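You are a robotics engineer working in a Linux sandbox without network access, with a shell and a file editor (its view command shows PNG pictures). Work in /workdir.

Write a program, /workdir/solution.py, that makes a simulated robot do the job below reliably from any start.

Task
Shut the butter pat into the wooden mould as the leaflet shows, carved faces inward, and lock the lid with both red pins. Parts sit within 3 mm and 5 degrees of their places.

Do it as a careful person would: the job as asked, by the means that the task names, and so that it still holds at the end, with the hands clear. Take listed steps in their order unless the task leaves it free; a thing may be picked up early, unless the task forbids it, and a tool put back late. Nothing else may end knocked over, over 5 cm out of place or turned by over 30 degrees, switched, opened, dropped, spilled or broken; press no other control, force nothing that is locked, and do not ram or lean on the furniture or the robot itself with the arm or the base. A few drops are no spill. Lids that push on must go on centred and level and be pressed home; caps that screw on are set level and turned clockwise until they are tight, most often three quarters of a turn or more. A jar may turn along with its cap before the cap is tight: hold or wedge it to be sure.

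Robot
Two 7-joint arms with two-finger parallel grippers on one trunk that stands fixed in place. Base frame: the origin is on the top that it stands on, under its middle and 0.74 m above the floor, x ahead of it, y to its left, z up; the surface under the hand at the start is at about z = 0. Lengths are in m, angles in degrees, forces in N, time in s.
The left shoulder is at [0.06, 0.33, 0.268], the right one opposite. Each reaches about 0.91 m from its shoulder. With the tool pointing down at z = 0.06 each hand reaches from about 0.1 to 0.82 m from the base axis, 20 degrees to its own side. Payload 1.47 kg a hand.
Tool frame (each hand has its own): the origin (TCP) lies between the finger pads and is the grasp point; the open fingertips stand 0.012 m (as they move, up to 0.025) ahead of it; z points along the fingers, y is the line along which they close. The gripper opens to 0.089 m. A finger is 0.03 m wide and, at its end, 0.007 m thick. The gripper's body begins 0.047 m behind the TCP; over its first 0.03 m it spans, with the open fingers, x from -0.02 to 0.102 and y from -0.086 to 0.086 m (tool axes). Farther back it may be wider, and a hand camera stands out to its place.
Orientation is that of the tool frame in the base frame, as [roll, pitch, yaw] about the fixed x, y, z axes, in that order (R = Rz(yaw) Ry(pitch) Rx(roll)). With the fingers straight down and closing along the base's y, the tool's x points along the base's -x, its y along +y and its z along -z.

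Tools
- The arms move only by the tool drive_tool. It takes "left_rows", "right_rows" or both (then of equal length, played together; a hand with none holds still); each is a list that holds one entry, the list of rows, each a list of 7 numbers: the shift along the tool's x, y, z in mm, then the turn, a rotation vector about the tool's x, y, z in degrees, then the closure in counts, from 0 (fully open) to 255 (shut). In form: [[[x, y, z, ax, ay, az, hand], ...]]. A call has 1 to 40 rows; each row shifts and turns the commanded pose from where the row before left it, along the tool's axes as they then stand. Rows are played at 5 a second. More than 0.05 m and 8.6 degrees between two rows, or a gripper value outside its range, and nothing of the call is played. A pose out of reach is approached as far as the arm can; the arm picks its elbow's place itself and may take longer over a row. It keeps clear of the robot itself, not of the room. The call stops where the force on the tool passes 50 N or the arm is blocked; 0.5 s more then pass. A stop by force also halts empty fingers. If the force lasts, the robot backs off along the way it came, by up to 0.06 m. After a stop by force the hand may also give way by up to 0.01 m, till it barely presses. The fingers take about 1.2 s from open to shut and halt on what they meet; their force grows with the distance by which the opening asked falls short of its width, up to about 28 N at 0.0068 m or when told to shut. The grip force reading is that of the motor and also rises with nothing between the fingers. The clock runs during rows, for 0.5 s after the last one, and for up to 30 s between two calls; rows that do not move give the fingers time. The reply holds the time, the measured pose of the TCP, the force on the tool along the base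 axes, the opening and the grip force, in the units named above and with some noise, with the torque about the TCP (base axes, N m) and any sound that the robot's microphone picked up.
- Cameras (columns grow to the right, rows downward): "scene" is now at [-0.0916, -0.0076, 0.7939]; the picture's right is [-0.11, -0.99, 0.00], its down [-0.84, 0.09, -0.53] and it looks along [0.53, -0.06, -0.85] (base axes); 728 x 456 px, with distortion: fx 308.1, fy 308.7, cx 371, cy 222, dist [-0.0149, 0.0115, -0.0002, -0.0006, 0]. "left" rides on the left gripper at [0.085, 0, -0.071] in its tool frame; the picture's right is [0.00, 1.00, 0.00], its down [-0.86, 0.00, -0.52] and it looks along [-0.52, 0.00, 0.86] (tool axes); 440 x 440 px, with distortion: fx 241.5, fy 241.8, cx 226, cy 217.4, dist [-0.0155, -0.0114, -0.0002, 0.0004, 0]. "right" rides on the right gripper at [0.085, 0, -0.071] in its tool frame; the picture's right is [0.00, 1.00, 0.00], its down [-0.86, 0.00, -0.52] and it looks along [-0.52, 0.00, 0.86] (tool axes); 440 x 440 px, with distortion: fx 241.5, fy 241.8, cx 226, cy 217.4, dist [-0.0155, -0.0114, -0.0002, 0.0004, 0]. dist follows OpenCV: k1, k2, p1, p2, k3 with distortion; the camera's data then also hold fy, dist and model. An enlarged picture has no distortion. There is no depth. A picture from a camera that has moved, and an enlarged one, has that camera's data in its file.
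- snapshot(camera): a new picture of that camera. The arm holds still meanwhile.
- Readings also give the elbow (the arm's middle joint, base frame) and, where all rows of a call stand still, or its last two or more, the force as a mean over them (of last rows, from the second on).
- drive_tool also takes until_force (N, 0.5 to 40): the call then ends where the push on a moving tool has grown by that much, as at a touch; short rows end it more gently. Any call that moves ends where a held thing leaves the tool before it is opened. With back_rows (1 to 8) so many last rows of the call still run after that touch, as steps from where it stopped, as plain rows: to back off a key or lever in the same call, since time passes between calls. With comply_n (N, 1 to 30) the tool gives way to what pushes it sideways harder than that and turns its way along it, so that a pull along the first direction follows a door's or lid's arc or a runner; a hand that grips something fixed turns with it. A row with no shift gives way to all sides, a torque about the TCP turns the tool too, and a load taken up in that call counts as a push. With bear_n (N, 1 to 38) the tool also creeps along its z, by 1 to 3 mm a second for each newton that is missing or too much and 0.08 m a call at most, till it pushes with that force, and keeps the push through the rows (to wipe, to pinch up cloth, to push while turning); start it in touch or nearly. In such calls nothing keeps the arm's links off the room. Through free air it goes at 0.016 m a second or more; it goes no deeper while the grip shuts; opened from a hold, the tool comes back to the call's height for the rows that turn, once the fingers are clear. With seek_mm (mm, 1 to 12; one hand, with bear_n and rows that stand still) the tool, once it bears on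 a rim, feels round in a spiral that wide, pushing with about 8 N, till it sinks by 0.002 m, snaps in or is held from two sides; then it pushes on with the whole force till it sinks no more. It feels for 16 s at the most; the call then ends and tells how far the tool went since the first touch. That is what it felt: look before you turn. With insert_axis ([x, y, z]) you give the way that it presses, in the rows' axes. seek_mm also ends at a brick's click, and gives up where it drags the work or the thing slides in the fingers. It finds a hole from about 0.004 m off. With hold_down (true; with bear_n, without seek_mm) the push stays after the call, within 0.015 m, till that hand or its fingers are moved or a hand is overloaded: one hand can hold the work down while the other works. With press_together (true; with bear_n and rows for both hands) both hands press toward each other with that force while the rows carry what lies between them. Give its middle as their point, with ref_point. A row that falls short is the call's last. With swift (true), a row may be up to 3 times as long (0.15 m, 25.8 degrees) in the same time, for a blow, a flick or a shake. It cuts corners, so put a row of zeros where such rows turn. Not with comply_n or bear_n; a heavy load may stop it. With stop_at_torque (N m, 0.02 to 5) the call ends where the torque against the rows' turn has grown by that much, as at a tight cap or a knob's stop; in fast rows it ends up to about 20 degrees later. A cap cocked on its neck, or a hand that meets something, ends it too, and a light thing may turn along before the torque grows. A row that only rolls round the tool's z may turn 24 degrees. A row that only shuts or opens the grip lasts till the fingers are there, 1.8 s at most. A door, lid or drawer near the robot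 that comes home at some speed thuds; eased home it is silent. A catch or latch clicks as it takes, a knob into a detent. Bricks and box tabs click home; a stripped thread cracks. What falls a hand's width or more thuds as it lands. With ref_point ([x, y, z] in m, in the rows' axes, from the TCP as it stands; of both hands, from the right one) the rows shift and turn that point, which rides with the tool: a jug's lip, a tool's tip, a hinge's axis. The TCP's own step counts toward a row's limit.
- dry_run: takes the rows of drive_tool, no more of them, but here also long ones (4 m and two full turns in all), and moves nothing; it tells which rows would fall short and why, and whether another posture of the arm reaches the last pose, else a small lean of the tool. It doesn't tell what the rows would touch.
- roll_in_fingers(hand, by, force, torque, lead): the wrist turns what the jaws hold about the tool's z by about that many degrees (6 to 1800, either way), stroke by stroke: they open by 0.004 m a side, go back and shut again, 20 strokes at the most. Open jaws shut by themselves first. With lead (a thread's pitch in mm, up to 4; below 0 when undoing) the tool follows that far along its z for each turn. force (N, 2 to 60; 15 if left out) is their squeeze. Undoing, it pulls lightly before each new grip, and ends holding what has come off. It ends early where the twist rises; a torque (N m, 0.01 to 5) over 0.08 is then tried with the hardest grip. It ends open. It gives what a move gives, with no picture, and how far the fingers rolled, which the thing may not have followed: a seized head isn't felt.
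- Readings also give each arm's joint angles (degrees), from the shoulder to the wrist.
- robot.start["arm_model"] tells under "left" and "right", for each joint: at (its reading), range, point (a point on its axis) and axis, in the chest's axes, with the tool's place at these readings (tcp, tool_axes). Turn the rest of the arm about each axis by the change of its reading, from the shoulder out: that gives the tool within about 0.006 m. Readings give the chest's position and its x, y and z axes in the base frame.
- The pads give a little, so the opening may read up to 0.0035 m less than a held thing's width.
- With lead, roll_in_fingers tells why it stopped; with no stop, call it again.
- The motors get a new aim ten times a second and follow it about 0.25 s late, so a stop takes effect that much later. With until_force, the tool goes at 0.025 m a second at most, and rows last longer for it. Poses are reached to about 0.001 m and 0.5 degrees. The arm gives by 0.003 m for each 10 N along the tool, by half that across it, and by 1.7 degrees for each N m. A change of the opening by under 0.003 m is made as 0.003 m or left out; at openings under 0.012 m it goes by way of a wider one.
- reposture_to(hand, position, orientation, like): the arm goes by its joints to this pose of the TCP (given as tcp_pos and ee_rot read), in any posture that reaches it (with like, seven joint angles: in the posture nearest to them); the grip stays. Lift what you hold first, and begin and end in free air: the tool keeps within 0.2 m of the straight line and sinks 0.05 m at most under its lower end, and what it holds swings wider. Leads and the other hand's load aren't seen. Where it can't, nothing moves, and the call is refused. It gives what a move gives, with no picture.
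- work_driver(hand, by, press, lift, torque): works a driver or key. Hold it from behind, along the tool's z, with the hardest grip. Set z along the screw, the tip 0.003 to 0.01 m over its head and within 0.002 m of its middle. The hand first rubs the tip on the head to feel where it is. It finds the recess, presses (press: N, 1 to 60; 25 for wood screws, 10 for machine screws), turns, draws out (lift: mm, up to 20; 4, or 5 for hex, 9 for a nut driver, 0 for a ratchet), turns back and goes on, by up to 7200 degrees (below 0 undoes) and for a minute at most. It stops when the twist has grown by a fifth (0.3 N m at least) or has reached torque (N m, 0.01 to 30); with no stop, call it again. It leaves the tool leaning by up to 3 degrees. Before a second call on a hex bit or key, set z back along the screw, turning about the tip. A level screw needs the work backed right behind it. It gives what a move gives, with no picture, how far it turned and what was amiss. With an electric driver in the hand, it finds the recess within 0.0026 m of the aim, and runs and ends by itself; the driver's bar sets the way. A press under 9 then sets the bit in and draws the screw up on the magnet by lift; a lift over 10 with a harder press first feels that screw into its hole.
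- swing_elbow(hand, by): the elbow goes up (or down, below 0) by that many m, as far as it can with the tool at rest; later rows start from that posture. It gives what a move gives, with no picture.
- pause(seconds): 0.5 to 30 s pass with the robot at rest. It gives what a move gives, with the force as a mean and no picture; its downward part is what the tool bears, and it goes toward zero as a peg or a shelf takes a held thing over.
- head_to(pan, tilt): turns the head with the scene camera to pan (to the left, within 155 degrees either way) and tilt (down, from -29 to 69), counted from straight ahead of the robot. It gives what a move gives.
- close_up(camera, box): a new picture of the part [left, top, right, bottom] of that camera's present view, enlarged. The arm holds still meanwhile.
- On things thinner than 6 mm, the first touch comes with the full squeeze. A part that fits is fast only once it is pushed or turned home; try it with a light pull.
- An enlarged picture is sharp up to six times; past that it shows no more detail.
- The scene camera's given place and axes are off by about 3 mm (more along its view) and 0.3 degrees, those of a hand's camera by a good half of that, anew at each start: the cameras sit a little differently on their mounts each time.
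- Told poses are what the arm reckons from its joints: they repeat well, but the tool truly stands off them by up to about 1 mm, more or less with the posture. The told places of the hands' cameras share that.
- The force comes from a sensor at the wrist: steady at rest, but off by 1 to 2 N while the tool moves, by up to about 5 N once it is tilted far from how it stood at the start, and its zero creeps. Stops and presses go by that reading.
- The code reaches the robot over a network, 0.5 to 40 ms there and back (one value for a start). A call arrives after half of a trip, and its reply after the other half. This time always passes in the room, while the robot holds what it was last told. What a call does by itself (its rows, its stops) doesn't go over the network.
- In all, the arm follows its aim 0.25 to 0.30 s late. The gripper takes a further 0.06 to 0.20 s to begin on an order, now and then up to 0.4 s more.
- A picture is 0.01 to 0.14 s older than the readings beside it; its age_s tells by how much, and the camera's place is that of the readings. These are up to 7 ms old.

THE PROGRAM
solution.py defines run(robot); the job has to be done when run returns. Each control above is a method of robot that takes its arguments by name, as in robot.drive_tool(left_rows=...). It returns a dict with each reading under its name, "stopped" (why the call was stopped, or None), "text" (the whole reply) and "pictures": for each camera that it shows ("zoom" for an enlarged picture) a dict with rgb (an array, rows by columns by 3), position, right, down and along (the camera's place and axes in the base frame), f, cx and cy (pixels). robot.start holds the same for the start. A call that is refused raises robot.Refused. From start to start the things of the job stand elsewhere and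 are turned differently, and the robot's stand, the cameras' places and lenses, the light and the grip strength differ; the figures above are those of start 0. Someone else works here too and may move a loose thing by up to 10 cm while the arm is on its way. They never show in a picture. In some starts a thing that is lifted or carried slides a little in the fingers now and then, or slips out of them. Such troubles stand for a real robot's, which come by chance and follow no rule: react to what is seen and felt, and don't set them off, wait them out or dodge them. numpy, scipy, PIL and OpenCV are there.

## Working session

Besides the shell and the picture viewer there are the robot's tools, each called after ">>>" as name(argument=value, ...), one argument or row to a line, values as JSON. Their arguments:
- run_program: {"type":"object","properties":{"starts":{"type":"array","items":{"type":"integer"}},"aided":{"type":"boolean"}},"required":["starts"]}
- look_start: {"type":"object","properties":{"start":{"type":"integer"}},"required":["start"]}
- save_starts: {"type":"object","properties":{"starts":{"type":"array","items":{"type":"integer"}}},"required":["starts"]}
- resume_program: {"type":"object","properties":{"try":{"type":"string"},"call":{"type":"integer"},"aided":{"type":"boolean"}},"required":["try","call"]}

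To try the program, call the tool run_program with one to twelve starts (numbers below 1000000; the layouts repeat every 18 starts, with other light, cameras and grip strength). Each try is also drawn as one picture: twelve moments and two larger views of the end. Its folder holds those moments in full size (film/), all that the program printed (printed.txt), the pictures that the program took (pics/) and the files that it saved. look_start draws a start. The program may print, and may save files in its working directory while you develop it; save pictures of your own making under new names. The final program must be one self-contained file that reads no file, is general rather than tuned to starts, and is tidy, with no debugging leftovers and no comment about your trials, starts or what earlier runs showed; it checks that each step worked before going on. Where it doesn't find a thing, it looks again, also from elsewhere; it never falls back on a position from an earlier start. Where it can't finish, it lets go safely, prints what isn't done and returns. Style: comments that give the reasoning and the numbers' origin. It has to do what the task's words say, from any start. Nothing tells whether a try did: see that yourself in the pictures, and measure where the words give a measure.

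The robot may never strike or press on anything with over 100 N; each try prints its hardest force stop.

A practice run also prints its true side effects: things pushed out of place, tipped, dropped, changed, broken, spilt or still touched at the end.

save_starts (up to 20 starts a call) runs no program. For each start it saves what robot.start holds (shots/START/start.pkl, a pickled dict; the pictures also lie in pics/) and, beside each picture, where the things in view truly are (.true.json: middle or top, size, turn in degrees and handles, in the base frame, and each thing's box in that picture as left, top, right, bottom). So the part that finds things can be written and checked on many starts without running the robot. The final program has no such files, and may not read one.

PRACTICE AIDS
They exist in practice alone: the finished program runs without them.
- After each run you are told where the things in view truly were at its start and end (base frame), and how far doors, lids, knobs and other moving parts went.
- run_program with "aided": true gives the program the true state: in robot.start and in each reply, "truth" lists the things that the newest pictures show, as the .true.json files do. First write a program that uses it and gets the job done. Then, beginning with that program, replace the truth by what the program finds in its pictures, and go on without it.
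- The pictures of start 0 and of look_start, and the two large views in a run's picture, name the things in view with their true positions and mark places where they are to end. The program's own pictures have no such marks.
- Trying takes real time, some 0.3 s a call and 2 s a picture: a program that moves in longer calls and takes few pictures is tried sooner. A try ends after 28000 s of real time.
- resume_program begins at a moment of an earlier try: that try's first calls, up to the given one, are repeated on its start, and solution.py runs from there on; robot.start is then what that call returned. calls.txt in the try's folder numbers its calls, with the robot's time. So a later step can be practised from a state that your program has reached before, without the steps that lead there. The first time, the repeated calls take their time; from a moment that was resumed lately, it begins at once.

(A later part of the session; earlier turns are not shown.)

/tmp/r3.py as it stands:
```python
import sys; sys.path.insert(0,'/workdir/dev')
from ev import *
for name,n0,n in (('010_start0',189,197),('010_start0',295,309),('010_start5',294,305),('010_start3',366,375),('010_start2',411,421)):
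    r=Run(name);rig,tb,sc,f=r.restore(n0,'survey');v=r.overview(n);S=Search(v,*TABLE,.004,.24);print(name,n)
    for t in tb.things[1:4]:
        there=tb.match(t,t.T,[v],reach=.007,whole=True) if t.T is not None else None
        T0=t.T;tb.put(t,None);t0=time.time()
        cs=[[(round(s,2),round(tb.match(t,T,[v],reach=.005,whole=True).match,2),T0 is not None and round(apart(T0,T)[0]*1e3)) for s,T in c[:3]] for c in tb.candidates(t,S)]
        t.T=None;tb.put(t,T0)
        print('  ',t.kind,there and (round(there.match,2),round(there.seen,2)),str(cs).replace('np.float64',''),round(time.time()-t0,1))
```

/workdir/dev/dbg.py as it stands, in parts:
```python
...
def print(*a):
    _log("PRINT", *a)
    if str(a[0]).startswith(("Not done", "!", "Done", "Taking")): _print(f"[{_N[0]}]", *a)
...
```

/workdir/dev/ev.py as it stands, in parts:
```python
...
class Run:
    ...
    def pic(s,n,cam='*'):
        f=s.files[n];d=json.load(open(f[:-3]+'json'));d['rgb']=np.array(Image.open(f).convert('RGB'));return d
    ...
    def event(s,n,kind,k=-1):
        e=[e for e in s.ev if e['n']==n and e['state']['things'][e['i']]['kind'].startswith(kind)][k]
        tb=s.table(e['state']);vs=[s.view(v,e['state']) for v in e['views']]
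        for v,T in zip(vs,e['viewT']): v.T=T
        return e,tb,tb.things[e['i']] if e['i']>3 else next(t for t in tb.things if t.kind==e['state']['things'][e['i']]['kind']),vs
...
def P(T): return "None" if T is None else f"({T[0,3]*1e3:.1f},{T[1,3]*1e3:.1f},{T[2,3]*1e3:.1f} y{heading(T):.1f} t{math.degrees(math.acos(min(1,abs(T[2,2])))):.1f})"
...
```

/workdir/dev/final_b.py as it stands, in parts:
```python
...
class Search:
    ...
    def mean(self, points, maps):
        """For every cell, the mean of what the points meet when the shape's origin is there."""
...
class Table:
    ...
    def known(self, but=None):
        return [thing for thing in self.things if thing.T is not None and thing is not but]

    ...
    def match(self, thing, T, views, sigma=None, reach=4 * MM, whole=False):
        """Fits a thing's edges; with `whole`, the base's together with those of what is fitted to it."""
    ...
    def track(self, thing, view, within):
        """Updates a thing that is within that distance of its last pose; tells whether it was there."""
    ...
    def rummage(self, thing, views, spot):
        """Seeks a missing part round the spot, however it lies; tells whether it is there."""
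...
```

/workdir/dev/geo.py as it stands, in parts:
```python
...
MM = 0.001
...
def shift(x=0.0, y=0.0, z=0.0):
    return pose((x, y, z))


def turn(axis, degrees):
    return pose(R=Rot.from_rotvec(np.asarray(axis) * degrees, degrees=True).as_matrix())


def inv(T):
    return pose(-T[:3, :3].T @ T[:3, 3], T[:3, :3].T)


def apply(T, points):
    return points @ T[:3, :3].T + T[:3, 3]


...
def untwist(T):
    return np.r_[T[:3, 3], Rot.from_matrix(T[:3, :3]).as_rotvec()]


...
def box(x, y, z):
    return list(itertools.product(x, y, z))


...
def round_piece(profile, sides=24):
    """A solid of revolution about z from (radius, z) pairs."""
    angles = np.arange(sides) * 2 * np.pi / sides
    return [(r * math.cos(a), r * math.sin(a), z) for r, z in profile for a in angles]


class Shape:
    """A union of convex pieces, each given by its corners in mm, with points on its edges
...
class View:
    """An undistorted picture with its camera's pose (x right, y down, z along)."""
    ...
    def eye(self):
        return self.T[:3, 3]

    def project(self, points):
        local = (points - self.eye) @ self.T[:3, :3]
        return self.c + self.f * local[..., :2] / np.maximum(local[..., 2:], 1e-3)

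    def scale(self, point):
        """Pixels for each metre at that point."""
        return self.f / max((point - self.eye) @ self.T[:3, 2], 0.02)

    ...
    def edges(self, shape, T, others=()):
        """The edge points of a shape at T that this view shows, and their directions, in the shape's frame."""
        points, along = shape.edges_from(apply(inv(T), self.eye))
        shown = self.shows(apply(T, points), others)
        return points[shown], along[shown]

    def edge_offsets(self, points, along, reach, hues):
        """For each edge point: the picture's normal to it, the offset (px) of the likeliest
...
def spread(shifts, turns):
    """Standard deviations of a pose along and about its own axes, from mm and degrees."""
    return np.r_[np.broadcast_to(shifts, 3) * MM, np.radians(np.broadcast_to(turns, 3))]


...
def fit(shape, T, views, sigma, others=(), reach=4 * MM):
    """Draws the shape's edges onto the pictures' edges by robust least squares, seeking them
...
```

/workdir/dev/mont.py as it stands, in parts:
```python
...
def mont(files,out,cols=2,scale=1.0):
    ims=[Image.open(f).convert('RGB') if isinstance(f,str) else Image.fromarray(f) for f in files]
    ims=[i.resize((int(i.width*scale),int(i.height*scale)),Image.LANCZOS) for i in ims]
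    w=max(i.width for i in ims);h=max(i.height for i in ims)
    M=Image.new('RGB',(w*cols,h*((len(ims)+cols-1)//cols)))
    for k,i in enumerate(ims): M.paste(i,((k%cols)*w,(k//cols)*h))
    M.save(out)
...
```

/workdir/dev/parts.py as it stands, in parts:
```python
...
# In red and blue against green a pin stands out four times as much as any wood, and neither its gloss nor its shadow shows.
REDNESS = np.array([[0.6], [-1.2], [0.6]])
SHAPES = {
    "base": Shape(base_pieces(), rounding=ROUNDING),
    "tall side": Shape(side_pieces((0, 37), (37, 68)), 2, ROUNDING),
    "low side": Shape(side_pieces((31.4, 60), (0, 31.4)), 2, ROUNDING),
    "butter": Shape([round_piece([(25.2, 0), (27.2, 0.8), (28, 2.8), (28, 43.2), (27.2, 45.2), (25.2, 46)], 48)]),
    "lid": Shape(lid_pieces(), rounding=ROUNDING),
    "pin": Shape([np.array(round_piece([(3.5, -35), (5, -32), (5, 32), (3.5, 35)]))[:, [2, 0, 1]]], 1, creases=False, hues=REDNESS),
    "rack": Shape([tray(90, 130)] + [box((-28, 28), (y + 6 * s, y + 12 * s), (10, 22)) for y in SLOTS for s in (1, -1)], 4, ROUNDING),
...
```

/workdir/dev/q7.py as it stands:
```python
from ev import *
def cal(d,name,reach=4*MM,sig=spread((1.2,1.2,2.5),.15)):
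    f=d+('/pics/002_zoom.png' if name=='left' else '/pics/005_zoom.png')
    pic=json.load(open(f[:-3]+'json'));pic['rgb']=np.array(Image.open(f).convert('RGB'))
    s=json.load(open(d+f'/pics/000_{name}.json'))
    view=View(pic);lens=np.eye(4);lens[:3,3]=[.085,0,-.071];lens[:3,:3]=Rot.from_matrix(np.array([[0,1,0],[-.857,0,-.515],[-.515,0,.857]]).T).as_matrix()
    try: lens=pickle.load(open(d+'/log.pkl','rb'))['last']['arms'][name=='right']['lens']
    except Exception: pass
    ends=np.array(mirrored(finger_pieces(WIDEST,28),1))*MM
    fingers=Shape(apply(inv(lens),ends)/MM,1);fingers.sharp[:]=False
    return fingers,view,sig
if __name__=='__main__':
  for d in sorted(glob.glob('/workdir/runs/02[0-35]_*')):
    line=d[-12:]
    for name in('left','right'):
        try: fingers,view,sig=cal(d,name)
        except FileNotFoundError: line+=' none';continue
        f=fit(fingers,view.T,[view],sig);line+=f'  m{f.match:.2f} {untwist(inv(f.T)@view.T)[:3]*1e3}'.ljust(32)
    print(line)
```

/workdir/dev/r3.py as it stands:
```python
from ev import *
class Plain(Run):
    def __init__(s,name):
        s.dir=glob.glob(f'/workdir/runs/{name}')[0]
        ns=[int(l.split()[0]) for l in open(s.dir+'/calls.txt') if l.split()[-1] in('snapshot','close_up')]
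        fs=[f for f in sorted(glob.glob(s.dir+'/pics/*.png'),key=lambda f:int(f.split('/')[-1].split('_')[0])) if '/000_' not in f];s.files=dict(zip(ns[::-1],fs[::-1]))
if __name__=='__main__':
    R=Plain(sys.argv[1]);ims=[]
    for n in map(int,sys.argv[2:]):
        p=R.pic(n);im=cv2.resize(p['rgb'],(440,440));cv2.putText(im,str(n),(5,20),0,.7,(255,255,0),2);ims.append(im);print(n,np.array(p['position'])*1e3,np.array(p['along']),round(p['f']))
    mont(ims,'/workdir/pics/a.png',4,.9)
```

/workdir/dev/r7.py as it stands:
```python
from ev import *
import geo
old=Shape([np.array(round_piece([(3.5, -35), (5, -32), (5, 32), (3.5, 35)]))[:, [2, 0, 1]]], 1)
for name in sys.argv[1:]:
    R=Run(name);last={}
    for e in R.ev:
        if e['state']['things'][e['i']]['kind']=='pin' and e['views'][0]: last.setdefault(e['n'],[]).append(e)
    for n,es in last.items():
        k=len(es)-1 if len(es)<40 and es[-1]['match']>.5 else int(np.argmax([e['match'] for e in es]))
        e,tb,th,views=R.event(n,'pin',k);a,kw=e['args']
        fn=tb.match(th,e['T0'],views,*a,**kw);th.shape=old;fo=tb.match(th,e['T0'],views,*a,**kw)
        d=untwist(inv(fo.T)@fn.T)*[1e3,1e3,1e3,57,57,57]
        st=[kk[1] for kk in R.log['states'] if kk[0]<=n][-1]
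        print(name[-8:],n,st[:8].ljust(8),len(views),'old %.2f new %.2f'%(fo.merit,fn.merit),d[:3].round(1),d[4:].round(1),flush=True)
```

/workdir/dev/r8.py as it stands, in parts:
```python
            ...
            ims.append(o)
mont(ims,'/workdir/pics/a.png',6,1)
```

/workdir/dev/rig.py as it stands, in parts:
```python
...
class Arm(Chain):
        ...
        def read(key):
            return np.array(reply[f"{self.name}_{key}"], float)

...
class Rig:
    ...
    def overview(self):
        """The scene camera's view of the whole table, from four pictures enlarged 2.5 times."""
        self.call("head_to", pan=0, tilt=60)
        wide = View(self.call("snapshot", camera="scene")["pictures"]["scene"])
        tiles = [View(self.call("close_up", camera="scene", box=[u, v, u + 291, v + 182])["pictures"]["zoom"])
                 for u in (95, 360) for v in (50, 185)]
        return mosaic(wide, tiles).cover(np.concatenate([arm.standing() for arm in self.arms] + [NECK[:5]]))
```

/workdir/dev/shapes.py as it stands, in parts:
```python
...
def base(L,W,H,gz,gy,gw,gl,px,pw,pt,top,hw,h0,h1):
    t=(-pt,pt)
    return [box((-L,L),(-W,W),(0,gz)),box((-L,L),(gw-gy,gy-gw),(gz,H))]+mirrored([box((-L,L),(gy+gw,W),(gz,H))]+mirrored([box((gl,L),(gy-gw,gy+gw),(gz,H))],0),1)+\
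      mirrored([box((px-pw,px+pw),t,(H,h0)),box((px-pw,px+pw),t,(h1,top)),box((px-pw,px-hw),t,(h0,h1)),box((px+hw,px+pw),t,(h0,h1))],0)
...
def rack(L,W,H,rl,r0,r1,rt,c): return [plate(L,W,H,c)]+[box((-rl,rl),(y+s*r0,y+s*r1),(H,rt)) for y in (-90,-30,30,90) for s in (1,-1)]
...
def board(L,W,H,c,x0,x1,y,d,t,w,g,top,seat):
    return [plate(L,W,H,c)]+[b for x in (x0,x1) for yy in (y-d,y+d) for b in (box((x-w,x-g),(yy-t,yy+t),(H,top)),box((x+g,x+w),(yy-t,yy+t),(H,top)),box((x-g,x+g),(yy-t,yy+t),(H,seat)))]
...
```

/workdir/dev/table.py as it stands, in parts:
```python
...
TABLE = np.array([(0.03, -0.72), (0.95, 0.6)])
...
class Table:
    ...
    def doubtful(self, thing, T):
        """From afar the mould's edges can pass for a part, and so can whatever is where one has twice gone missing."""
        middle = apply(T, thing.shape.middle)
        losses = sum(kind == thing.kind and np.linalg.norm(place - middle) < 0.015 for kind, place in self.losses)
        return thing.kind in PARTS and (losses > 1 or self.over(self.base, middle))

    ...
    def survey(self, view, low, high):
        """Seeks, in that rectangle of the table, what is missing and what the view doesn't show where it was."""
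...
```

```bash
cd /workdir/dev; sed -i 's/fingers.sharp\[:\]=False/fingers.creases=False/' q7.py
cat > r9.py <<'E'
from r3 import *
from q7 import cal
R=Plain('026_start124');corr={}
for name in('left','right'):
    fingers,view,sig=cal(R.dir,name)
    b=max((fit(fingers,view.T@shift(*o),[view],sig,reach=1.5*MM) for o in np.array(box(range(-4, 5, 2), range(-4, 5, 2), range(-9, 10, 3)))*MM),key=lambda f:f.match);corr[name]=inv(b.T)@view.T
    print(name,b.match,untwist(corr[name])*[1e3,1e3,1e3,57,57,57])
def table():
    tb=Table();tb.base.T=shift(.293,.131,0)@turn(Z,-168);tb.board.T=shift(.309,-.226,0)@turn(Z,-98);tb.rack.T=shift(.328,.374,0)@turn(Z,-83)
    return tb
for ns,spot in ((((584,'right'),(589,'left')),(.52,.1)),(((687,'right'),(692,'left')),(.52,.1)),(((699,'right'),(705,'left')),(.35,-.12)),(((715,'right'),(722,'left')),(.28,-.11))):
    tb=table();pin=tb.things[-1];pin.last=shift(*spot,.1);vs=[View(R.pic(n),corr[k]) for n,k in ns];ms=[]
    m0=tb.match
    def m(*a,**k):
        f=m0(*a,**k);ms.append((f.merit,len(a[2])));return f
    tb.match=m
    print(ns,tb.rummage(pin,vs,np.r_[spot,.03]),P(pin.T),max(x for x in ms if x[1]==2))
E
python3 r9.py; (python3 r7.py 021_start8{0,1,2,3,4,5,6,7,8,9} 021_start9{0,1} > /tmp/r7a.txt 2>&1 &); timeout 500 python3 r7.py 022_start9{2,3,4,5,6,7} 023_start{98,99,100,101,102,103} > /tmp/r7b.txt 2>&1; sleep 20; cat /tmp/r7a.txt /tmp/r7b.txt | wc -l;  cat /tmp/r7a.txt /tmp/r7b.txt | awk '$6>0.55 && $8<0.68'
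```

```text
left 0.5857158052297092 [-1.    1.15  6.53  0.03  0.04 -0.04]
right 0.6182167937544361 [-0.95  0.76  1.45 -0.03 -0.    0.03]
((584, 'right'), (589, 'left')) False None (np.float64(0.7109517792660449), 2)
((687, 'right'), (692, 'left')) False None (np.float64(0.7140905084205319), 2)
((699, 'right'), (705, 'left')) False None (np.float64(0.19534894684020923), 2)
((715, 'right'), (722, 'left')) False None (np.float64(0.20454545454545456), 2)
857
_start84 585 hover    1 old 0.59 new 0.35 [-1.  -0.2 -0.8] [-0.  -0.4]
_start84 588 hover    1 old 0.61 new 0.37 [-1.1 -0.6 -1. ] [ 0.  -0.1]
_start84 603 measure  2 old 0.68 new 0.66 [-0.5  0.1 -0.6] [ 0.9 -0.3]
_start84 612 withdraw 2 old 0.79 new 0.65 [-0.   0.2 -0.1] [-0.2 -0.3]
_start88 467 measure  2 old 0.80 new 0.56 [ 0.  -0.   0.1] [-0.3  0.2]
_start88 472 measure  3 old 0.86 new 0.58 [ 0.1 -0.   0.5] [-0.9  0.1]
_start88 482 measure  3 old 0.78 new 0.64 [ 0.2 -0.1  0.7] [-0.8  0.2]
_start88 487 measure  3 old 0.77 new 0.50 [-0.  -0.1  0.1] [-0.3  0.2]
_start88 497 measure  3 old 0.80 new 0.62 [-0.2 -0.1 -0.5] [0.3 0. ]
_start93 639 survey   2 old 0.79 new 0.12 [-0.1  0.6  0.6] [-0.3 -0.1]
_start93 676 measure  2 old 0.83 new 0.67 [ 0.1 -0.2  0.2] [-0.2  0.3]
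_start96 780 measure  2 old 0.76 new 0.65 [-0.2  0.  -0. ] [-0.2 -0.1]
_start97 620 survey   2 old 0.72 new 0.11 [-1.8 -0.2 -0.2] [0.1 0.1]
_start98 1210 survey   2 old 0.61 new 0.46 [-0.5  1.3 -1.5] [-2.  -2.8]
_start98 1256 survey   2 old 0.61 new 0.05 [0.1 0.1 0. ] [ 0.1 -0. ]
_start98 1291 measure  2 old 0.87 new 0.66 [0.  0.1 0.1] [-0.1 -0.2]
_start98 1296 measure  3 old 0.81 new 0.66 [ 0.  0. -0.] [-0.3 -0.1]
_start98 1306 measure  3 old 0.80 new 0.64 [-0.1  0.2 -0.2] [-0.4 -0.3]
_start98 1339 hover    1 old 0.65 new 0.38 [-2.2 -0.7 -1.1] [-0.   0.1]
_start98 1436 survey   2 old 0.64 new 0.06 [ 0.3 -1.8  1.2] [-0.3 14.9]
_start98 1534 measure  2 old 0.65 new 0.50 [-0.2  0.1  0.6] [ 1.2 -0.1]
_start98 1539 measure  3 old 0.71 new 0.55 [0.  0.1 0.1] [-0.2 -0. ]
_start98 1549 measure  3 old 0.70 new 0.52 [-0.1  0.1 -0.1] [ 0.1 -0.1]
_start99 734 survey   2 old 0.66 new 0.51 [-1.1  1.5 -2.8] [-1.9 -0.8]
start100 720 survey   2 old 0.87 new 0.39 [0.4 0.3 0.1] [-0.7 -1.7]
start100 764 survey   2 old 0.70 new 0.14 [-0.2  0.1  0.1] [ 0.2 -0.1]
start101 1237 hover    1 old 0.62 new 0.45 [-2.7 -0.2 -0.7] [-0.  -0.1]
start101 1240 hover    1 old 0.63 new 0.42 [-2.7 -0.5 -1.1] [-0.1  0.1]
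start103 694 survey   2 old 0.93 new 0.03 [ 2.2 -1.8  3.5] [-0.1  4.2]
start103 722 choose   2 old 0.66 new 0.60 [-0.4 -0.6 -0.1] [-3.2  1.4]
start103 827 hover    1 old 0.68 new 0.63 [-0.5  0.5 -0.7] [-0. -1.]
start103 828 hover    1 old 0.64 new 0.54 [-0.  -0.4  0.6] [1.  0.9]
start103 830 hover    1 old 0.63 new 0.63 [-0.8  0.1 -0.3] [0.7 0.3]
start103 831 hover    1 old 0.66 new 0.60 [-0.2 -0.  -0.2] [0.9 0.1]
start103 851 measure  3 old 0.86 new 0.58 [-0.1  0.1 -0. ] [-0.3 -0.4]
```

```bash
cd /workdir/dev; cat >> r9.py <<'E'
ims=[]
def show(tb,th,T,v,tag):
    f=tb.match(th,T,[v],spread(2,2),3*MM)
    p,al=v.edges(th.shape,f.T,tb.known(th));nn,off,c=v.edge_offsets(apply(f.T,p),al@f.T[:3,:3].T,3,REDNESS)
    print(tag,'q%.2f'%f.merit,P(f.T),len(p),round(v.scale(f.T[:3,3])*MM,1),np.percentile(c,[10,25,50,75,90]).round(3)*100,np.percentile(abs(off),[25,50,75,90]))
    c0=v.project(f.T[None,:3,3])[0];r=int(45*MM*v.scale(f.T[:3,3]));g=np.dstack([((v.smooth@REDNESS)[...,0]*3+40).clip(0,255).astype(np.uint8)]*3)
    for im in (v.rgb,g):
        k=400/(2*r);M=np.c_[k*np.eye(2),200-k*c0];o=cv2.warpAffine(im,M,(400,400),flags=cv2.INTER_CUBIC)
        for u in v.project(apply(f.T,p))[::2]: cv2.circle(o,tuple(np.round(k*(u-c0)+200).astype(int).tolist()),1,(0,255,0))
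        ims.append(o)
tb=table();pin=tb.things[-1]
for n,k in((589,'left'),(584,'right')): show(tb,pin,shift(.519,.101,.005)@turn(Z,90),View(R.pic(n),corr[k]),n)
for name,n in [('023_start103',828),('023_start100',720),('023_start103',694),('022_start93',639)]:
    R2=Run(name);es=[e for e in R2.ev if e['n']==n and e['state']['things'][e['i']]['kind']=='pin'];k=int(np.argmax([e['match']*e['seen'] for e in es]))
    e,tb,th,views=R2.event(n,'pin',k)
    for v in views[-1:]: show(tb,th,e['T'],v,(name,n,round(e['match'],2)))
mont(ims,'/workdir/pics/a.png',4,1)
E
sed -i 's/^for ns,spot in (\(.*\)):$/for ns,spot in [\1][:len(sys.argv)-1]:/' r9.py; python3 r9.py
```

```text
left 0.5857158052297092 [-1.    1.15  6.53  0.03  0.04 -0.04]
right 0.6182167937544361 [-0.95  0.76  1.45 -0.03 -0.    0.03]
589 q0.70 (519.7,101.9,4.0 y90.2 t0.2) 164 1.3 [3.2 4.3 4.5 4.9 5.1] [0.22 0.68 0.87 1.42]
584 q0.89 (521.3,103.2,4.6 y89.5 t2.3) 164 1.3 [4.1 4.2 4.4 4.7 4.8] [0.2  0.33 0.44 0.59]
('023_start103', 828, np.float64(0.7)) q0.59 (330.4,-385.2,9.5 y-97.6 t3.2) 164 5.6 [0.2 2.5 3.2 4.1 4.5] [0.14 0.36 0.94 1.59]
('023_start100', 720, np.float64(0.84)) q0.93 (266.9,-244.4,10.6 y-7.3 t1.1) 164 1.2 [4.5 4.9 5.2 5.5 5.7] [0.13 0.23 0.38 0.46]
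('023_start103', 694, np.float64(0.61)) q0.03 (303.0,-377.9,41.5 y-139.9 t24.9) 124 1.1 [0.2 0.3 0.5 0.7 0.8] [0.68 1.38 2.22 2.63]
('022_start93', 639, np.float64(0.85)) q0.94 (374.0,59.4,1.3 y-107.5 t1.6) 164 1.3 [5.7 5.9 6.2 6.7 7. ] [0.12 0.2  0.27 0.34]
```

View /workdir/pics/a.png

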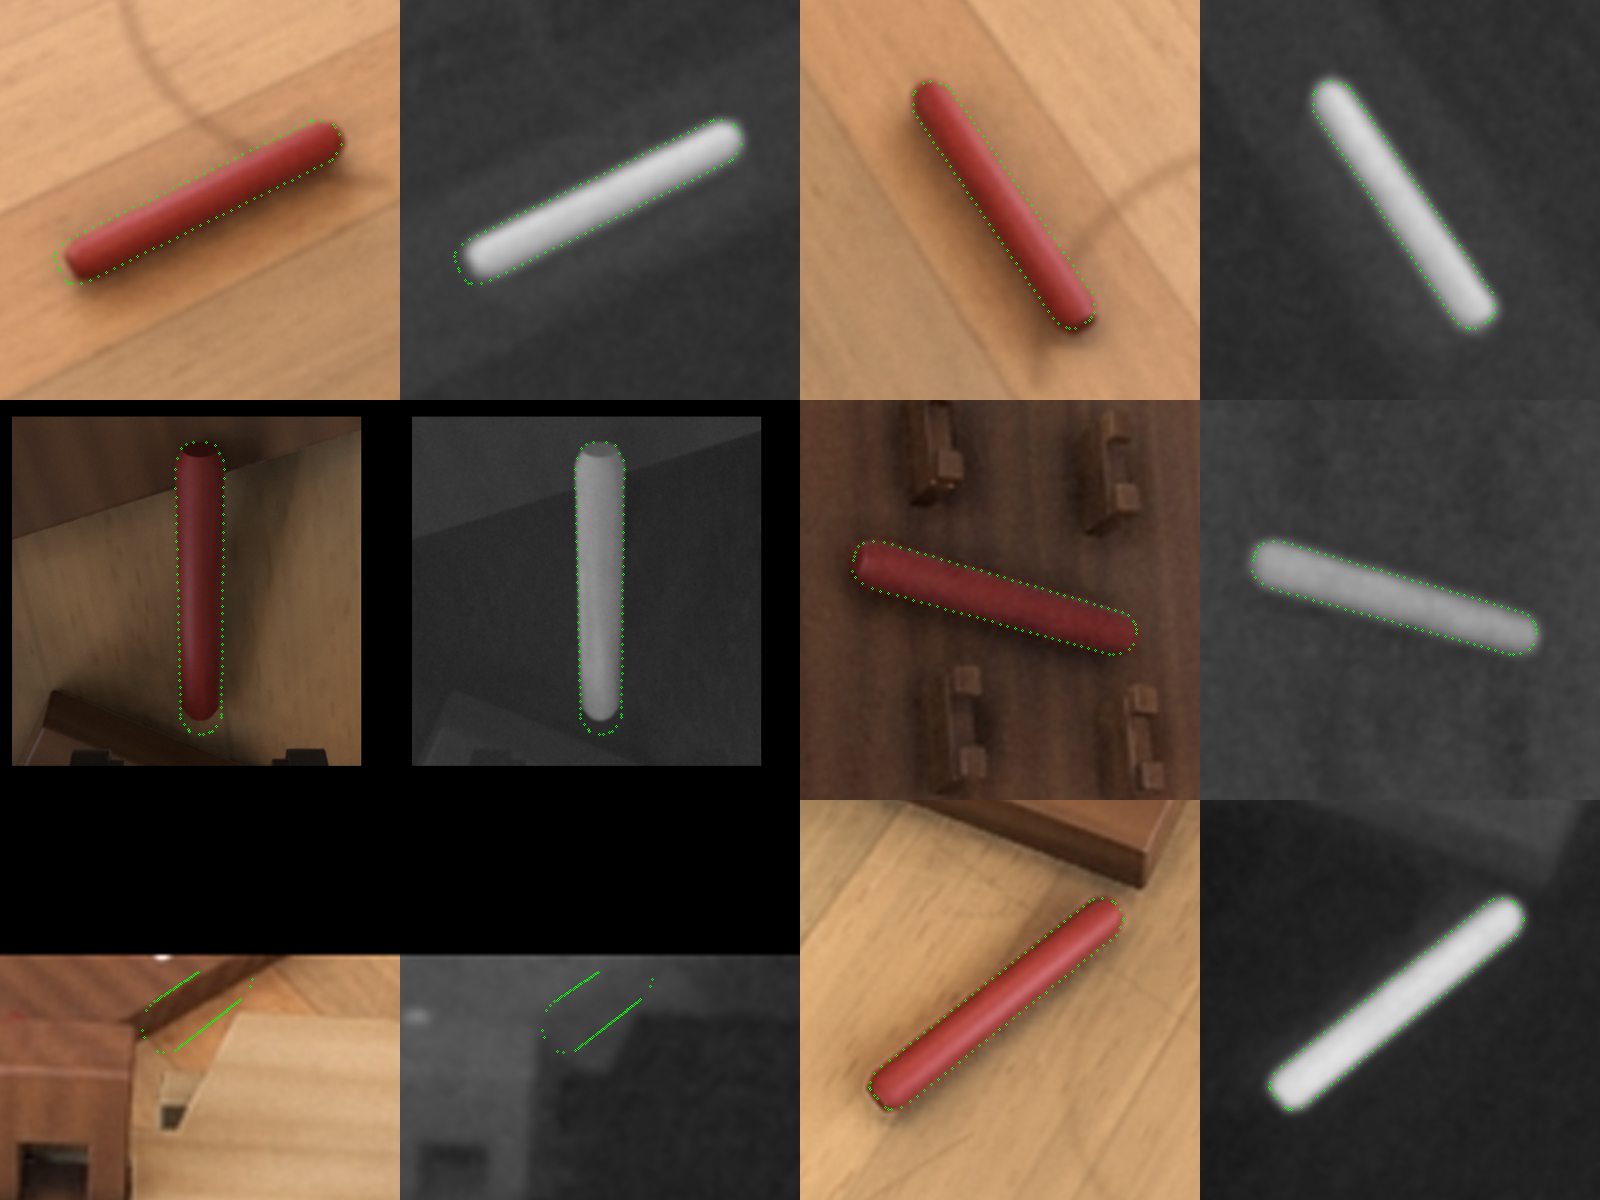

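```bash
cd /workdir/dev; cat > s1.py <<'E'
from r3 import *
from q7 import cal
R=Plain('026_start124');corr={}
for name in('left','right'):
    fingers,view,sig=cal(R.dir,name)
    b=max((fit(fingers,view.T@shift(*o),[view],sig,reach=1.5*MM) for o in np.array(box(range(-4, 5, 2), range(-4, 5, 2), range(-9, 10, 3)))*MM),key=lambda f:f.match);corr[name]=inv(b.T)@view.T
tb=Table();tb.base.T=shift(.293,.131,0)@turn(Z,-168);tb.rack.T=shift(.328,.374,0)@turn(Z,-83);tb.board.T=shift(.309,-.226,0)@turn(Z,-98)
for n,f in R.files.items():
    name=f.split('_')[-1][:-4]
    if name in('left','right') and n<700:
        out=f'{n} {name}'
        for th in (tb.base,tb.rack,tb.board):
          for c in (np.eye(4),corr[name]):
            v=View(R.pic(n),c);fs=[fit(th.shape,shift(z=z*MM)@th.T,[v],spread((5,5,8),(.2,.2,1)),reach=5*MM) for z in(-6,0,6)];f=max(fs,key=lambda f:f.match)
            if f.match>.55 and f.seen>.3: out+=f' | {th.kind} {"cal" if c is corr[name] else "raw"} m{f.match:.2f} {((f.T-th.T)[:3,3]*1e3).round(1)}'
        if '|' in out: print(out)
E
python3 s1.py | sort -k2,2 -s | cut -c1-200 | head -60
```

```text
665 left | base raw m0.59 [-0.9  0.5  6.1] | base cal m0.60 [ 0.   0.2 -0.1]
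555 left | board raw m0.74 [-1.   4.3  2.1] | board cal m0.74 [-0.6 -0.  -3.1]
548 left | board raw m0.72 [ 4.5 -1.5  4. ] | board cal m0.73 [ 0.3  0.1 -1. ]
545 left | board raw m0.76 [ 4.6 -1.4  4.1] | board cal m0.76 [ 0.4  0.2 -0.9]
542 left | board raw m0.78 [ 4.6 -1.6  4. ] | board cal m0.78 [ 0.4 -0.1 -1. ]
499 left | board raw m0.65 [ 3.2 -1.5  4.6] | board cal m0.65 [ 0.5 -0.2 -1.4]
496 left | board raw m0.70 [ 3.4 -1.3  4.2] | board cal m0.70 [ 0.6 -0.  -1.7]
493 left | board raw m0.74 [ 3.4 -1.2  4.4] | board cal m0.74 [ 0.7  0.  -1.6]
343 left | board raw m0.61 [ 4.  -0.8  3.8] | board cal m0.63 [-0.2  0.2 -1.3]
340 left | board raw m0.63 [ 4.  -0.7  3.9] | board cal m0.63 [-0.2  0.3 -1. ]
337 left | board raw m0.62 [ 4.  -1.   3.6] | board cal m0.62 [-0.2 -0.  -1.4]
291 left | base cal m0.58 [ 1.2  0.8 -2. ] | rack raw m0.68 [ 3.5 -2.1 -0.5] | rack cal m0.68 [ 2.8  3.5 -3.5]
283 left | rack cal m0.77 [ 0.9 -0.8 -2.3]
280 left | rack raw m0.56 [1.6 2.  0.8] | rack cal m0.81 [ 1.1 -0.6 -2.2]
277 left | base raw m0.58 [-0.5  1.9 -0.5] | base cal m0.58 [-0.4 -3.9 -3.6] | rack raw m0.56 [1.4 1.8 0.7] | rack cal m0.79 [ 0.8 -0.8 -2.3]
182 left | base cal m0.55 [ 0.6  0.8 -1.4]
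175 left | rack cal m0.57 [ 0.7  1.  -1.8]
172 left | rack cal m0.64 [ 0.3  1.3 -1.9]
169 left | rack raw m0.61 [-0.4 -2.4  0.7] | rack cal m0.72 [ 0.3  0.9 -2.1]
133 left | base cal m0.70 [ 0.3  0.7 -2.2] | board raw m0.76 [5.5 3.3 5.5] | board cal m0.76 [1.5 3.2 0.6]
126 left | base raw m0.72 [ 1.7 -3.5  3.3] | base cal m0.72 [ 0.4  0.5 -1.6]
123 left | base raw m0.72 [ 1.8 -3.6  3.4] | base cal m0.74 [ 0.6  0.3 -1.6]
120 left | base raw m0.76 [ 2.  -3.8  3.6] | base cal m0.76 [ 0.7  0.1 -1.4]
84 left | base raw m0.76 [-3.5 -0.5  3.9] | base cal m0.77 [ 0.7 -0.5 -1.2] | rack raw m0.66 [-1.8  2.1  1.1] | rack cal m0.66 [ 1.1  1.2 -2.6] | board raw m0.95 [-2.7 -1.4  0.7] | board cal m0.96 [ 1
40 left | rack raw m0.58 [-0.2 -4.3  3.7] | rack cal m0.59 [ 0.2 -0.1 -1.4]
23 left | base cal m0.55 [-0.5 -1.6 -3.1]
20 left | base raw m0.57 [-0.3  3.2  1.9] | base cal m0.57 [-0.4 -1.2 -3.2]
694 right | rack raw m0.71 [ 3.7  0.9 -1.8] | rack cal m0.64 [ 3.7 -3.  -3.3] | board raw m0.74 [ 0.4 -0.9 -2.3] | board cal m0.75 [-0.5  0.2 -3.6]
614 right | board raw m0.58 [-0.   0.4 -3.1] | board cal m0.59 [-0.9 -1.1 -3.4]
611 right | board raw m0.65 [-0.   1.3 -2.8] | board cal m0.68 [-0.9  0.4 -2.8]
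608 right | board raw m0.66 [-0.1  1.5 -2.8] | board cal m0.70 [-1.   0.2 -2.9]
457 right | base raw m0.59 [-0.5 -1.4 -2.5] | base cal m0.59 [ 0.   0.5 -2.9]
450 right | board raw m0.65 [ 1.3 -0.7 -2.6] | board cal m0.65 [-0.   0.6 -3. ]
447 right | board raw m0.71 [ 1.1 -0.7 -2.8] | board cal m0.70 [-0.3  0.6 -3.2]
444 right | board raw m0.77 [ 1.3 -0.9 -2.7] | board cal m0.77 [-0.1  0.4 -3.1]
403 right | board raw m0.76 [-2.8  3.9 -0.6] | board cal m0.76 [-2.1  2.5 -1.3]
392 right | board raw m0.72 [-1.4  1.3 -2.8] | board cal m0.71 [-0.7 -0.2 -3.5]
389 right | board raw m0.71 [-1.4  1.  -2.7] | board cal m0.71 [-0.7 -0.5 -3.5]
386 right | base raw m0.70 [ 1.1  1.9 -3. ] | base cal m0.69 [ 1.6 -0.1 -2.2] | board raw m0.69 [-1.5  1.2 -2.8] | board cal m0.69 [-0.7 -0.4 -3.6]
231 right | base raw m0.67 [-0.3 -1.3 -2.7] | base cal m0.67 [ 0.2  0.7 -2.9] | rack raw m0.69 [ 1.2 -0.4 -3.8] | rack cal m0.69 [ 1.8  1.5 -3.9]
223 right | rack raw m0.67 [ 0.9 -0.8 -2.5] | rack cal m0.67 [ 1.6  1.  -2.7]
220 right | rack raw m0.70 [ 0.7 -0.8 -2.9] | rack cal m0.70 [ 1.4  0.9 -3.1]
217 right | rack raw m0.73 [ 0.3 -0.9 -2.9] | rack cal m0.73 [ 1.   0.9 -3.1]
```

```bash
cd /workdir/dev; python3 - <<'E'
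s=open('r9.py').read();s=s[:s.index('ims=[]')].replace("[:len(sys.argv)-1]","")
s=s.replace("corr[k]) for n,k in ns","corr['left' if k=='right' else 'right']) for n,k in ns")
s+='''
tb=table();pin=tb.things[-1]
for n in (665,668):
    pin.T=shift(.518,.103,.005)@turn(Z,92);print(n,tb.track(pin,View(R.pic(n),corr['left']),.02),P(pin.T))
'''
open('r9.py','w').write(s)
E
python3 r9.py; sed -i 's/creases=False, hues=REDNESS)/creases=True)/' parts.py; echo old way; python3 r9.py; sed -i 's/1, creases=True)/1, creases=False, hues=REDNESS)/' parts.py; grep -n '"pin": Shape' parts.py
```

```text
left 0.5857158052297092 [-1.    1.15  6.53  0.03  0.04 -0.04]
right 0.6182167937544361 [-0.95  0.76  1.45 -0.03 -0.    0.03]
((584, 'right'), (589, 'left')) True (523.1,98.2,6.2 y90.9 t2.0) (np.float64(0.7229134931349718), 2)
((687, 'right'), (692, 'left')) True (522.6,98.7,7.2 y-88.7 t3.2) (np.float64(0.7384438933096857), 2)
((699, 'right'), (705, 'left')) False None (np.float64(0.2545635095509774), 2)
((715, 'right'), (722, 'left')) False None (np.float64(0.17882244062983052), 2)
665 True (519.1,101.9,5.2 y90.5 t0.0)
668 True (520.3,102.0,5.4 y90.0 t0.0)
old way
left 0.5857158052297092 [-1.    1.15  6.53  0.03  0.04 -0.04]
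right 0.6182167937544361 [-0.95  0.76  1.45 -0.03 -0.    0.03]
((584, 'right'), (589, 'left')) False None (np.float64(0.5884341541206988), 2)
((687, 'right'), (692, 'left')) False None (np.float64(0.6040480733973556), 2)
((699, 'right'), (705, 'left')) True (236.9,-98.5,15.5 y-8.1 t0.6) (np.float64(0.7133639514204025), 2)
((715, 'right'), (722, 'left')) True (265.5,-102.4,15.4 y171.9 t0.8) (np.float64(0.7370004677403145), 2)
665 True (518.9,100.9,5.2 y90.0 t0.0)
668 True (515.5,99.7,5.2 y88.0 t0.0)
58:    "pin": Shape([np.array(round_piece([(3.5, -35), (5, -32), (5, 32), (3.5, 35)]))[:, [2, 0, 1]]], 1, creases=False, hues=REDNESS),
```

```bash
cd /workdir/dev; sed -i 's/REDNESS = np.array(\[\[0.6\], \[-1.2\], \[0.6\]\])/REDNESS = np.array([[1], [-2], [1]])/' parts.py; sed -i "s/st\[:8\].ljust(8),len(views)/st[:8].ljust(8)+('H' if th.held else '').rjust(0),len(views)/; s/st\[:8\].ljust(8)+/(st[:8]+/; s/.rjust(0),/).ljust(9),/" r7.py; grep -n "print" r7.py; python3 r9.py; (python3 r7.py 021_start8{0,1,2,3,4,5,6,7,8,9} 021_start9{0,1} > /tmp/r7a.txt 2>&1 &); timeout 500 python3 r7.py 022_start9{2,3,4,5,6,7} 023_start{98,99,100,101,102,103} > /tmp/r7b.txt 2>&1; sleep 20; cat /tmp/r7a.txt /tmp/r7b.txt | wc -l;  cat /tmp/r7a.txt /tmp/r7b.txt | awk '$6>0.55 && $8<0.74'
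```

```text
14:        print(name[-8:],n,(st[:8]+('H' if th.held else '')).ljust(9),len(views),'old %.2f new %.2f'%(fo.merit,fn.merit),d[:3].round(1),d[4:].round(1),flush=True)
left 0.5857158052297092 [-1.    1.15  6.53  0.03  0.04 -0.04]
right 0.6182167937544361 [-0.95  0.76  1.45 -0.03 -0.    0.03]
((584, 'right'), (589, 'left')) True (523.0,98.2,6.8 y-88.8 t2.5) (np.float64(0.7606831363853366), 2)
((687, 'right'), (692, 'left')) True (522.6,98.7,7.1 y-88.6 t3.2) (np.float64(0.7713095516880967), 2)
((699, 'right'), (705, 'left')) False None (np.float64(0.3190650519972934), 2)
((715, 'right'), (722, 'left')) False None (np.float64(0.25169944360089164), 2)
665 True (519.1,101.7,5.2 y90.6 t0.0)
668 True (520.3,102.0,5.3 y90.0 t0.0)
857
_start84 585 hover     1 old 0.59 new 0.49 [-4.6 -0.1 -0.6] [ 0.  -0.4]
_start84 588 hover     1 old 0.61 new 0.47 [-1.1 -0.5 -0.9] [ 0.  -0.1]
_start88 467 measureH  2 old 0.80 new 0.66 [ 0.  -0.   0.1] [-0.3  0.2]
_start88 472 measureH  3 old 0.86 new 0.69 [-0.1  0.  -0.2] [-0.2  0.1]
_start88 487 measureH  3 old 0.77 new 0.62 [ 0.  -0.1  0.2] [-0.4  0.2]
_start93 639 survey    2 old 0.79 new 0.35 [-0.8  0.5  0.2] [-0.4  0.1]
_start97 620 survey    2 old 0.72 new 0.31 [-2.2 -0.2  0. ] [0.1 0.1]
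_start97 661 measureH  2 old 0.70 new 0.71 [ 0.1 -0.  -0.1] [0.2 0.1]
_start98 1210 survey    2 old 0.61 new 0.47 [-0.7  1.5 -1.7] [-2.5 -3. ]
_start98 1256 survey    2 old 0.61 new 0.15 [-0.4  0.3  0.4] [ 1.1 -0.7]
_start98 1339 hover     1 old 0.65 new 0.44 [-2.4 -0.6 -1. ] [-0.   0.1]
_start98 1358 survey    2 old 0.74 new 0.73 [0.3 1.3 2.6] [-1.3  0.5]
_start98 1412 hover     1 old 0.57 new 0.68 [-1.4  0.7 -0.3] [-0.   1.4]
_start98 1436 survey    2 old 0.64 new 0.10 [-0.  -2.3  3. ] [-1.8 14.6]
_start98 1534 measureH  2 old 0.65 new 0.63 [-0.2  0.1  0.6] [ 1.2 -0. ]
_start98 1539 measureH  3 old 0.71 new 0.71 [0.  0.1 0. ] [-0.3  0. ]
_start98 1549 measureH  3 old 0.70 new 0.63 [-0.1  0.1 -0.1] [ 0.  -0.1]
_start99 734 survey    2 old 0.66 new 0.51 [-1.2  1.5 -2.9] [-2.1 -0.9]
start100 720 survey    2 old 0.87 new 0.41 [0.5 0.2 0.3] [-0.5 -1.7]
start100 764 survey    2 old 0.70 new 0.31 [0.1 0.1 0.1] [ 0. -0.]
start101 1237 hover     1 old 0.62 new 0.54 [-3.1 -0.2 -0.6] [-0.  -0.1]
start101 1240 hover     1 old 0.63 new 0.52 [-3.  -0.4 -0.9] [-0.   0.1]
start103 694 survey    2 old 0.93 new 0.14 [1.4 0.4 3.3] [-0.2  1.8]
start103 722 choose    2 old 0.66 new 0.61 [-0.4 -0.4 -0.5] [-2.3  1.7]
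start103 827 hover     1 old 0.68 new 0.67 [-0.5  0.6 -0.8] [-0.1 -1.2]
start103 828 hover     1 old 0.64 new 0.71 [-0.2 -0.3 -0.4] [0.3 0.7]
start103 830 hover     1 old 0.63 new 0.71 [-0.9  0.2 -0.5] [0.7 0.1]
start103 831 hover     1 old 0.66 new 0.73 [-0.4  0.  -0.9] [0.3 0. ]
```

```bash
cd /workdir/dev; cat > s2.py <<'E'
from ev import *
old=Shape([np.array(round_piece([(3.5, -35), (5, -32), (5, 32), (3.5, 35)]))[:, [2, 0, 1]]], 1)
rows=[]
for name in sys.argv[1:]:
    R=Run(name);last={}
    for e in R.ev:
        t=e['state']['things'][e['i']]
        if t['kind']=='pin' and e['views'][0]: last.setdefault(e['n'],[]).append(e)
    for n,es in last.items():
        st=[kk[1] for kk in R.log['states'] if kk[0]<=n][-1]
        if st=='hover' and len(es)>1:
            res=[]
            for k,e in enumerate(es):
                e,tb,th,views=R.event(n,'pin',k);a,kw=e['args'];res.append((tb.match(th,e['T0'],views,*a,**kw).merit,e['i']))
            b={i:max(m for m,j in res if j==i) for _,i in res}
            if min(b.values())<.7: print('hover',name,n,b,[(e['i'],round(e['match'],2)) for e in es])
        e,tb,th,views=R.event(n,'pin',-1);a,kw=e['args']
        if not th.held or len(views)<3: continue
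        arm=[x for x in e['state']['arms'] if x['load'] is not None][0];row=[]
        for sh in (old,SHAPES['pin']):
            th.shape=sh;f=tb.match(th,e['T0'],views,*a,**kw);f=tb.match(th,f.T,views,*a,**kw);L=inv(arm['T'])@f.T;row+=[L[1,3]*1e3,math.degrees(math.asin(L[1,0]))]
        rows.append(row)
rows=np.array(rows);print(len(rows),rows.mean(0),rows.std(0),abs(rows).max(0))
E
(python3 s2.py 021_start8{0,1,2,3,4,5,6,7,8,9} 021_start9{0,1} > /tmp/s2a.txt 2>&1 &); timeout 560 python3 s2.py 022_start9{2,3,4,5,6,7} 023_start{98,99,100,101,102,103}; cat /tmp/s2a.txt
```

```text
hover 023_start103 827 {11: np.float64(0.6669307162989631)} [(11, np.float64(0.74)), (11, np.float64(0.72))]
38 [0.28 0.07 0.26 0.11] [1.23 0.22 1.2  0.17] [2.52 0.59 2.15 0.73]
54 [-0.39  0.08 -0.36  0.03] [0.9  0.26 0.87 0.14] [2.22 0.66 2.14 0.31]
```

```bash
cd /workdir; python3 - <<'E'
def sub(f,old,new):
    s=open(f).read();assert s.count(old)==1,(f,old,s.count(old));open(f,'w').write(s.replace(old,new))
sub('dev/table.py','where one has twice gone missing','where one keeps going missing')
sub('dev/table.py','(losses > 1 or','(losses > 2 or')
E
cd dev; cat > s3.py <<'E'
from r3 import *
old=Shape([np.array(round_piece([(3.5, -35), (5, -32), (5, 32), (3.5, 35)]))[:, [2, 0, 1]]], 1)
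start=Run('025_start114').log['start']
for name in sys.argv[1:]:
    R=Plain(name);R.log=dict(start=start);L=[l.split() for l in open(R.dir+'/calls.txt')];n=next(int(l[0]) for l in L if l[-1]=='head_to')+5
    v=R.overview(n);tb=Table();tb.survey(v,*TABLE);out=name[-9:]+' '+''.join('-' if t.T is None else '+' for t in tb.things)
    for p in tb.things[-2:]:
        if p.T is None: out+=' NONE';continue
        f=tb.match(p,p.T,[v],reach=7*MM);p.shape=old;g=tb.match(p,p.T,[v],reach=7*MM);out+=f' {P(p.T)} new {f.match:.2f} old {g.match:.2f}'
    print(out,flush=True)
E
(python3 s3.py 024_start11{0,1,2,3,4,5,6,7,8,9} 024_start12{0,1} > /tmp/s3.txt 2>&1 &) ; python3 s3.py 026_start12{2,3,4,5,6,7,8,9} 026_start13{0,1,2,3}; sleep 10; cat /tmp/s3.txt
```

```text
_start122 ++++++++++++ (811.0,-89.0,24.9 y89.9 t0.7) new 0.97 old 0.86 (746.0,-88.9,25.7 y89.9 t0.7) new 0.90 old 0.58
_start123 ++++++++++++ (263.5,-211.4,28.2 y0.1 t0.2) new 0.94 old 0.66 (263.5,-276.4,28.2 y0.1 t0.2) new 1.00 old 0.70
_start124 ++++++++++++ (226.4,-302.0,26.5 y-8.0 t0.2) new 0.92 old 0.64 (235.4,-237.6,26.5 y-8.0 t0.2) new 0.91 old 0.79
_start125 +++++++++--- NONE NONE
_start126 ++++++++++++ (761.3,-82.5,27.0 y90.0 t0.1) new 0.99 old 0.61 (826.3,-82.4,26.9 y90.0 t0.1) new 0.99 old 0.97
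_start127 ++++++++++++ (192.9,-312.3,25.6 y1.6 t0.5) new 0.97 old 0.72 (191.1,-247.3,25.8 y1.6 t0.5) new 0.93 old 0.64
_start128 ++++++++++++ (232.9,-260.5,26.1 y0.2 t0.4) new 0.95 old 0.72 (232.7,-195.5,26.0 y0.2 t0.4) new 0.99 old 0.64
_start129 ++++++++++++ (244.0,-229.7,25.8 y-14.3 t0.1) new 0.92 old 0.75 (227.9,-292.7,25.9 y-14.3 t0.1) new 0.91 old 0.82
_start130 ++++++++++++ (822.6,-89.9,25.9 y89.8 t0.3) new 0.98 old 0.89 (757.6,-89.6,26.2 y89.8 t0.3) new 0.99 old 0.61
_start131 ++++++++++++ (238.4,-273.3,25.3 y4.3 t0.6) new 0.93 old 0.82 (233.6,-208.5,25.4 y4.3 t0.6) new 0.91 old 0.82
_start132 ++++++++++++ (779.3,-119.3,26.6 y94.6 t0.4) new 0.91 old 0.65 (844.0,-114.1,26.2 y94.6 t0.4) new 0.98 old 0.94
_start133 ++++++++++++ (261.3,-209.0,27.4 y-0.3 t0.2) new 0.91 old 0.62 (260.9,-274.0,27.3 y-0.3 t0.2) new 0.94 old 0.62
_start110 ++++++++++++ (228.1,-190.5,27.0 y0.5 t0.4) new 1.00 old 0.70 (228.7,-255.5,27.0 y0.5 t0.4) new 0.93 old 0.74
_start111 ++++++++++++ (221.2,-302.9,26.7 y-14.5 t0.2) new 0.94 old 0.77 (237.5,-239.9,26.5 y-14.5 t0.2) new 0.94 old 0.82
_start112 +++++++-++++ (768.2,-90.0,27.8 y90.0 t0.3) new 0.95 old 0.62 (833.2,-90.0,28.1 y90.0 t0.3) new 0.97 old 0.71
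_start113 ++++++++++++ (236.6,-206.5,26.1 y4.5 t0.4) new 1.00 old 0.82 (241.7,-271.3,25.9 y4.5 t0.4) new 0.99 old 0.84
_start114 ++++++++++++ (844.0,-117.5,26.8 y94.5 t0.3) new 0.93 old 0.80 (779.1,-122.5,27.0 y94.5 t0.3) new 0.95 old 0.66
_start115 ++++++++++++ (260.8,-275.5,27.3 y-0.0 t0.2) new 0.98 old 0.65 (260.8,-210.5,27.2 y-0.0 t0.2) new 0.95 old 0.65
_start116 ++++++++++++ (844.5,-89.3,27.8 y91.5 t0.2) new 0.95 old 0.96 (779.5,-91.0,27.6 y91.5 t0.2) new 0.99 old 0.64
_start117 ++++++++++++ (251.5,-273.9,25.6 y-0.2 t0.4) new 0.93 old 0.67 (251.7,-208.9,25.6 y-0.2 t0.4) new 0.93 old 0.57
_start118 ++++++++++++ (256.9,-208.8,26.8 y-0.2 t0.4) new 0.95 old 0.74 (256.6,-273.8,26.7 y-0.2 t0.4) new 0.99 old 0.76
_start119 ++++++++++++ (758.5,-89.9,27.4 y90.1 t0.1) new 1.00 old 0.63 (823.5,-89.8,27.5 y90.1 t0.1) new 0.98 old 0.74
_start120 ++++++++++++ (207.8,-268.9,28.0 y-0.2 t0.1) new 0.99 old 0.71 (207.6,-333.9,28.1 y-0.2 t0.1) new 1.00 old 0.74
_start121 +++++++++-+- (245.5,-560.2,26.8 y11.7 t0.0) new 1.00 old 0.90 NONE
```

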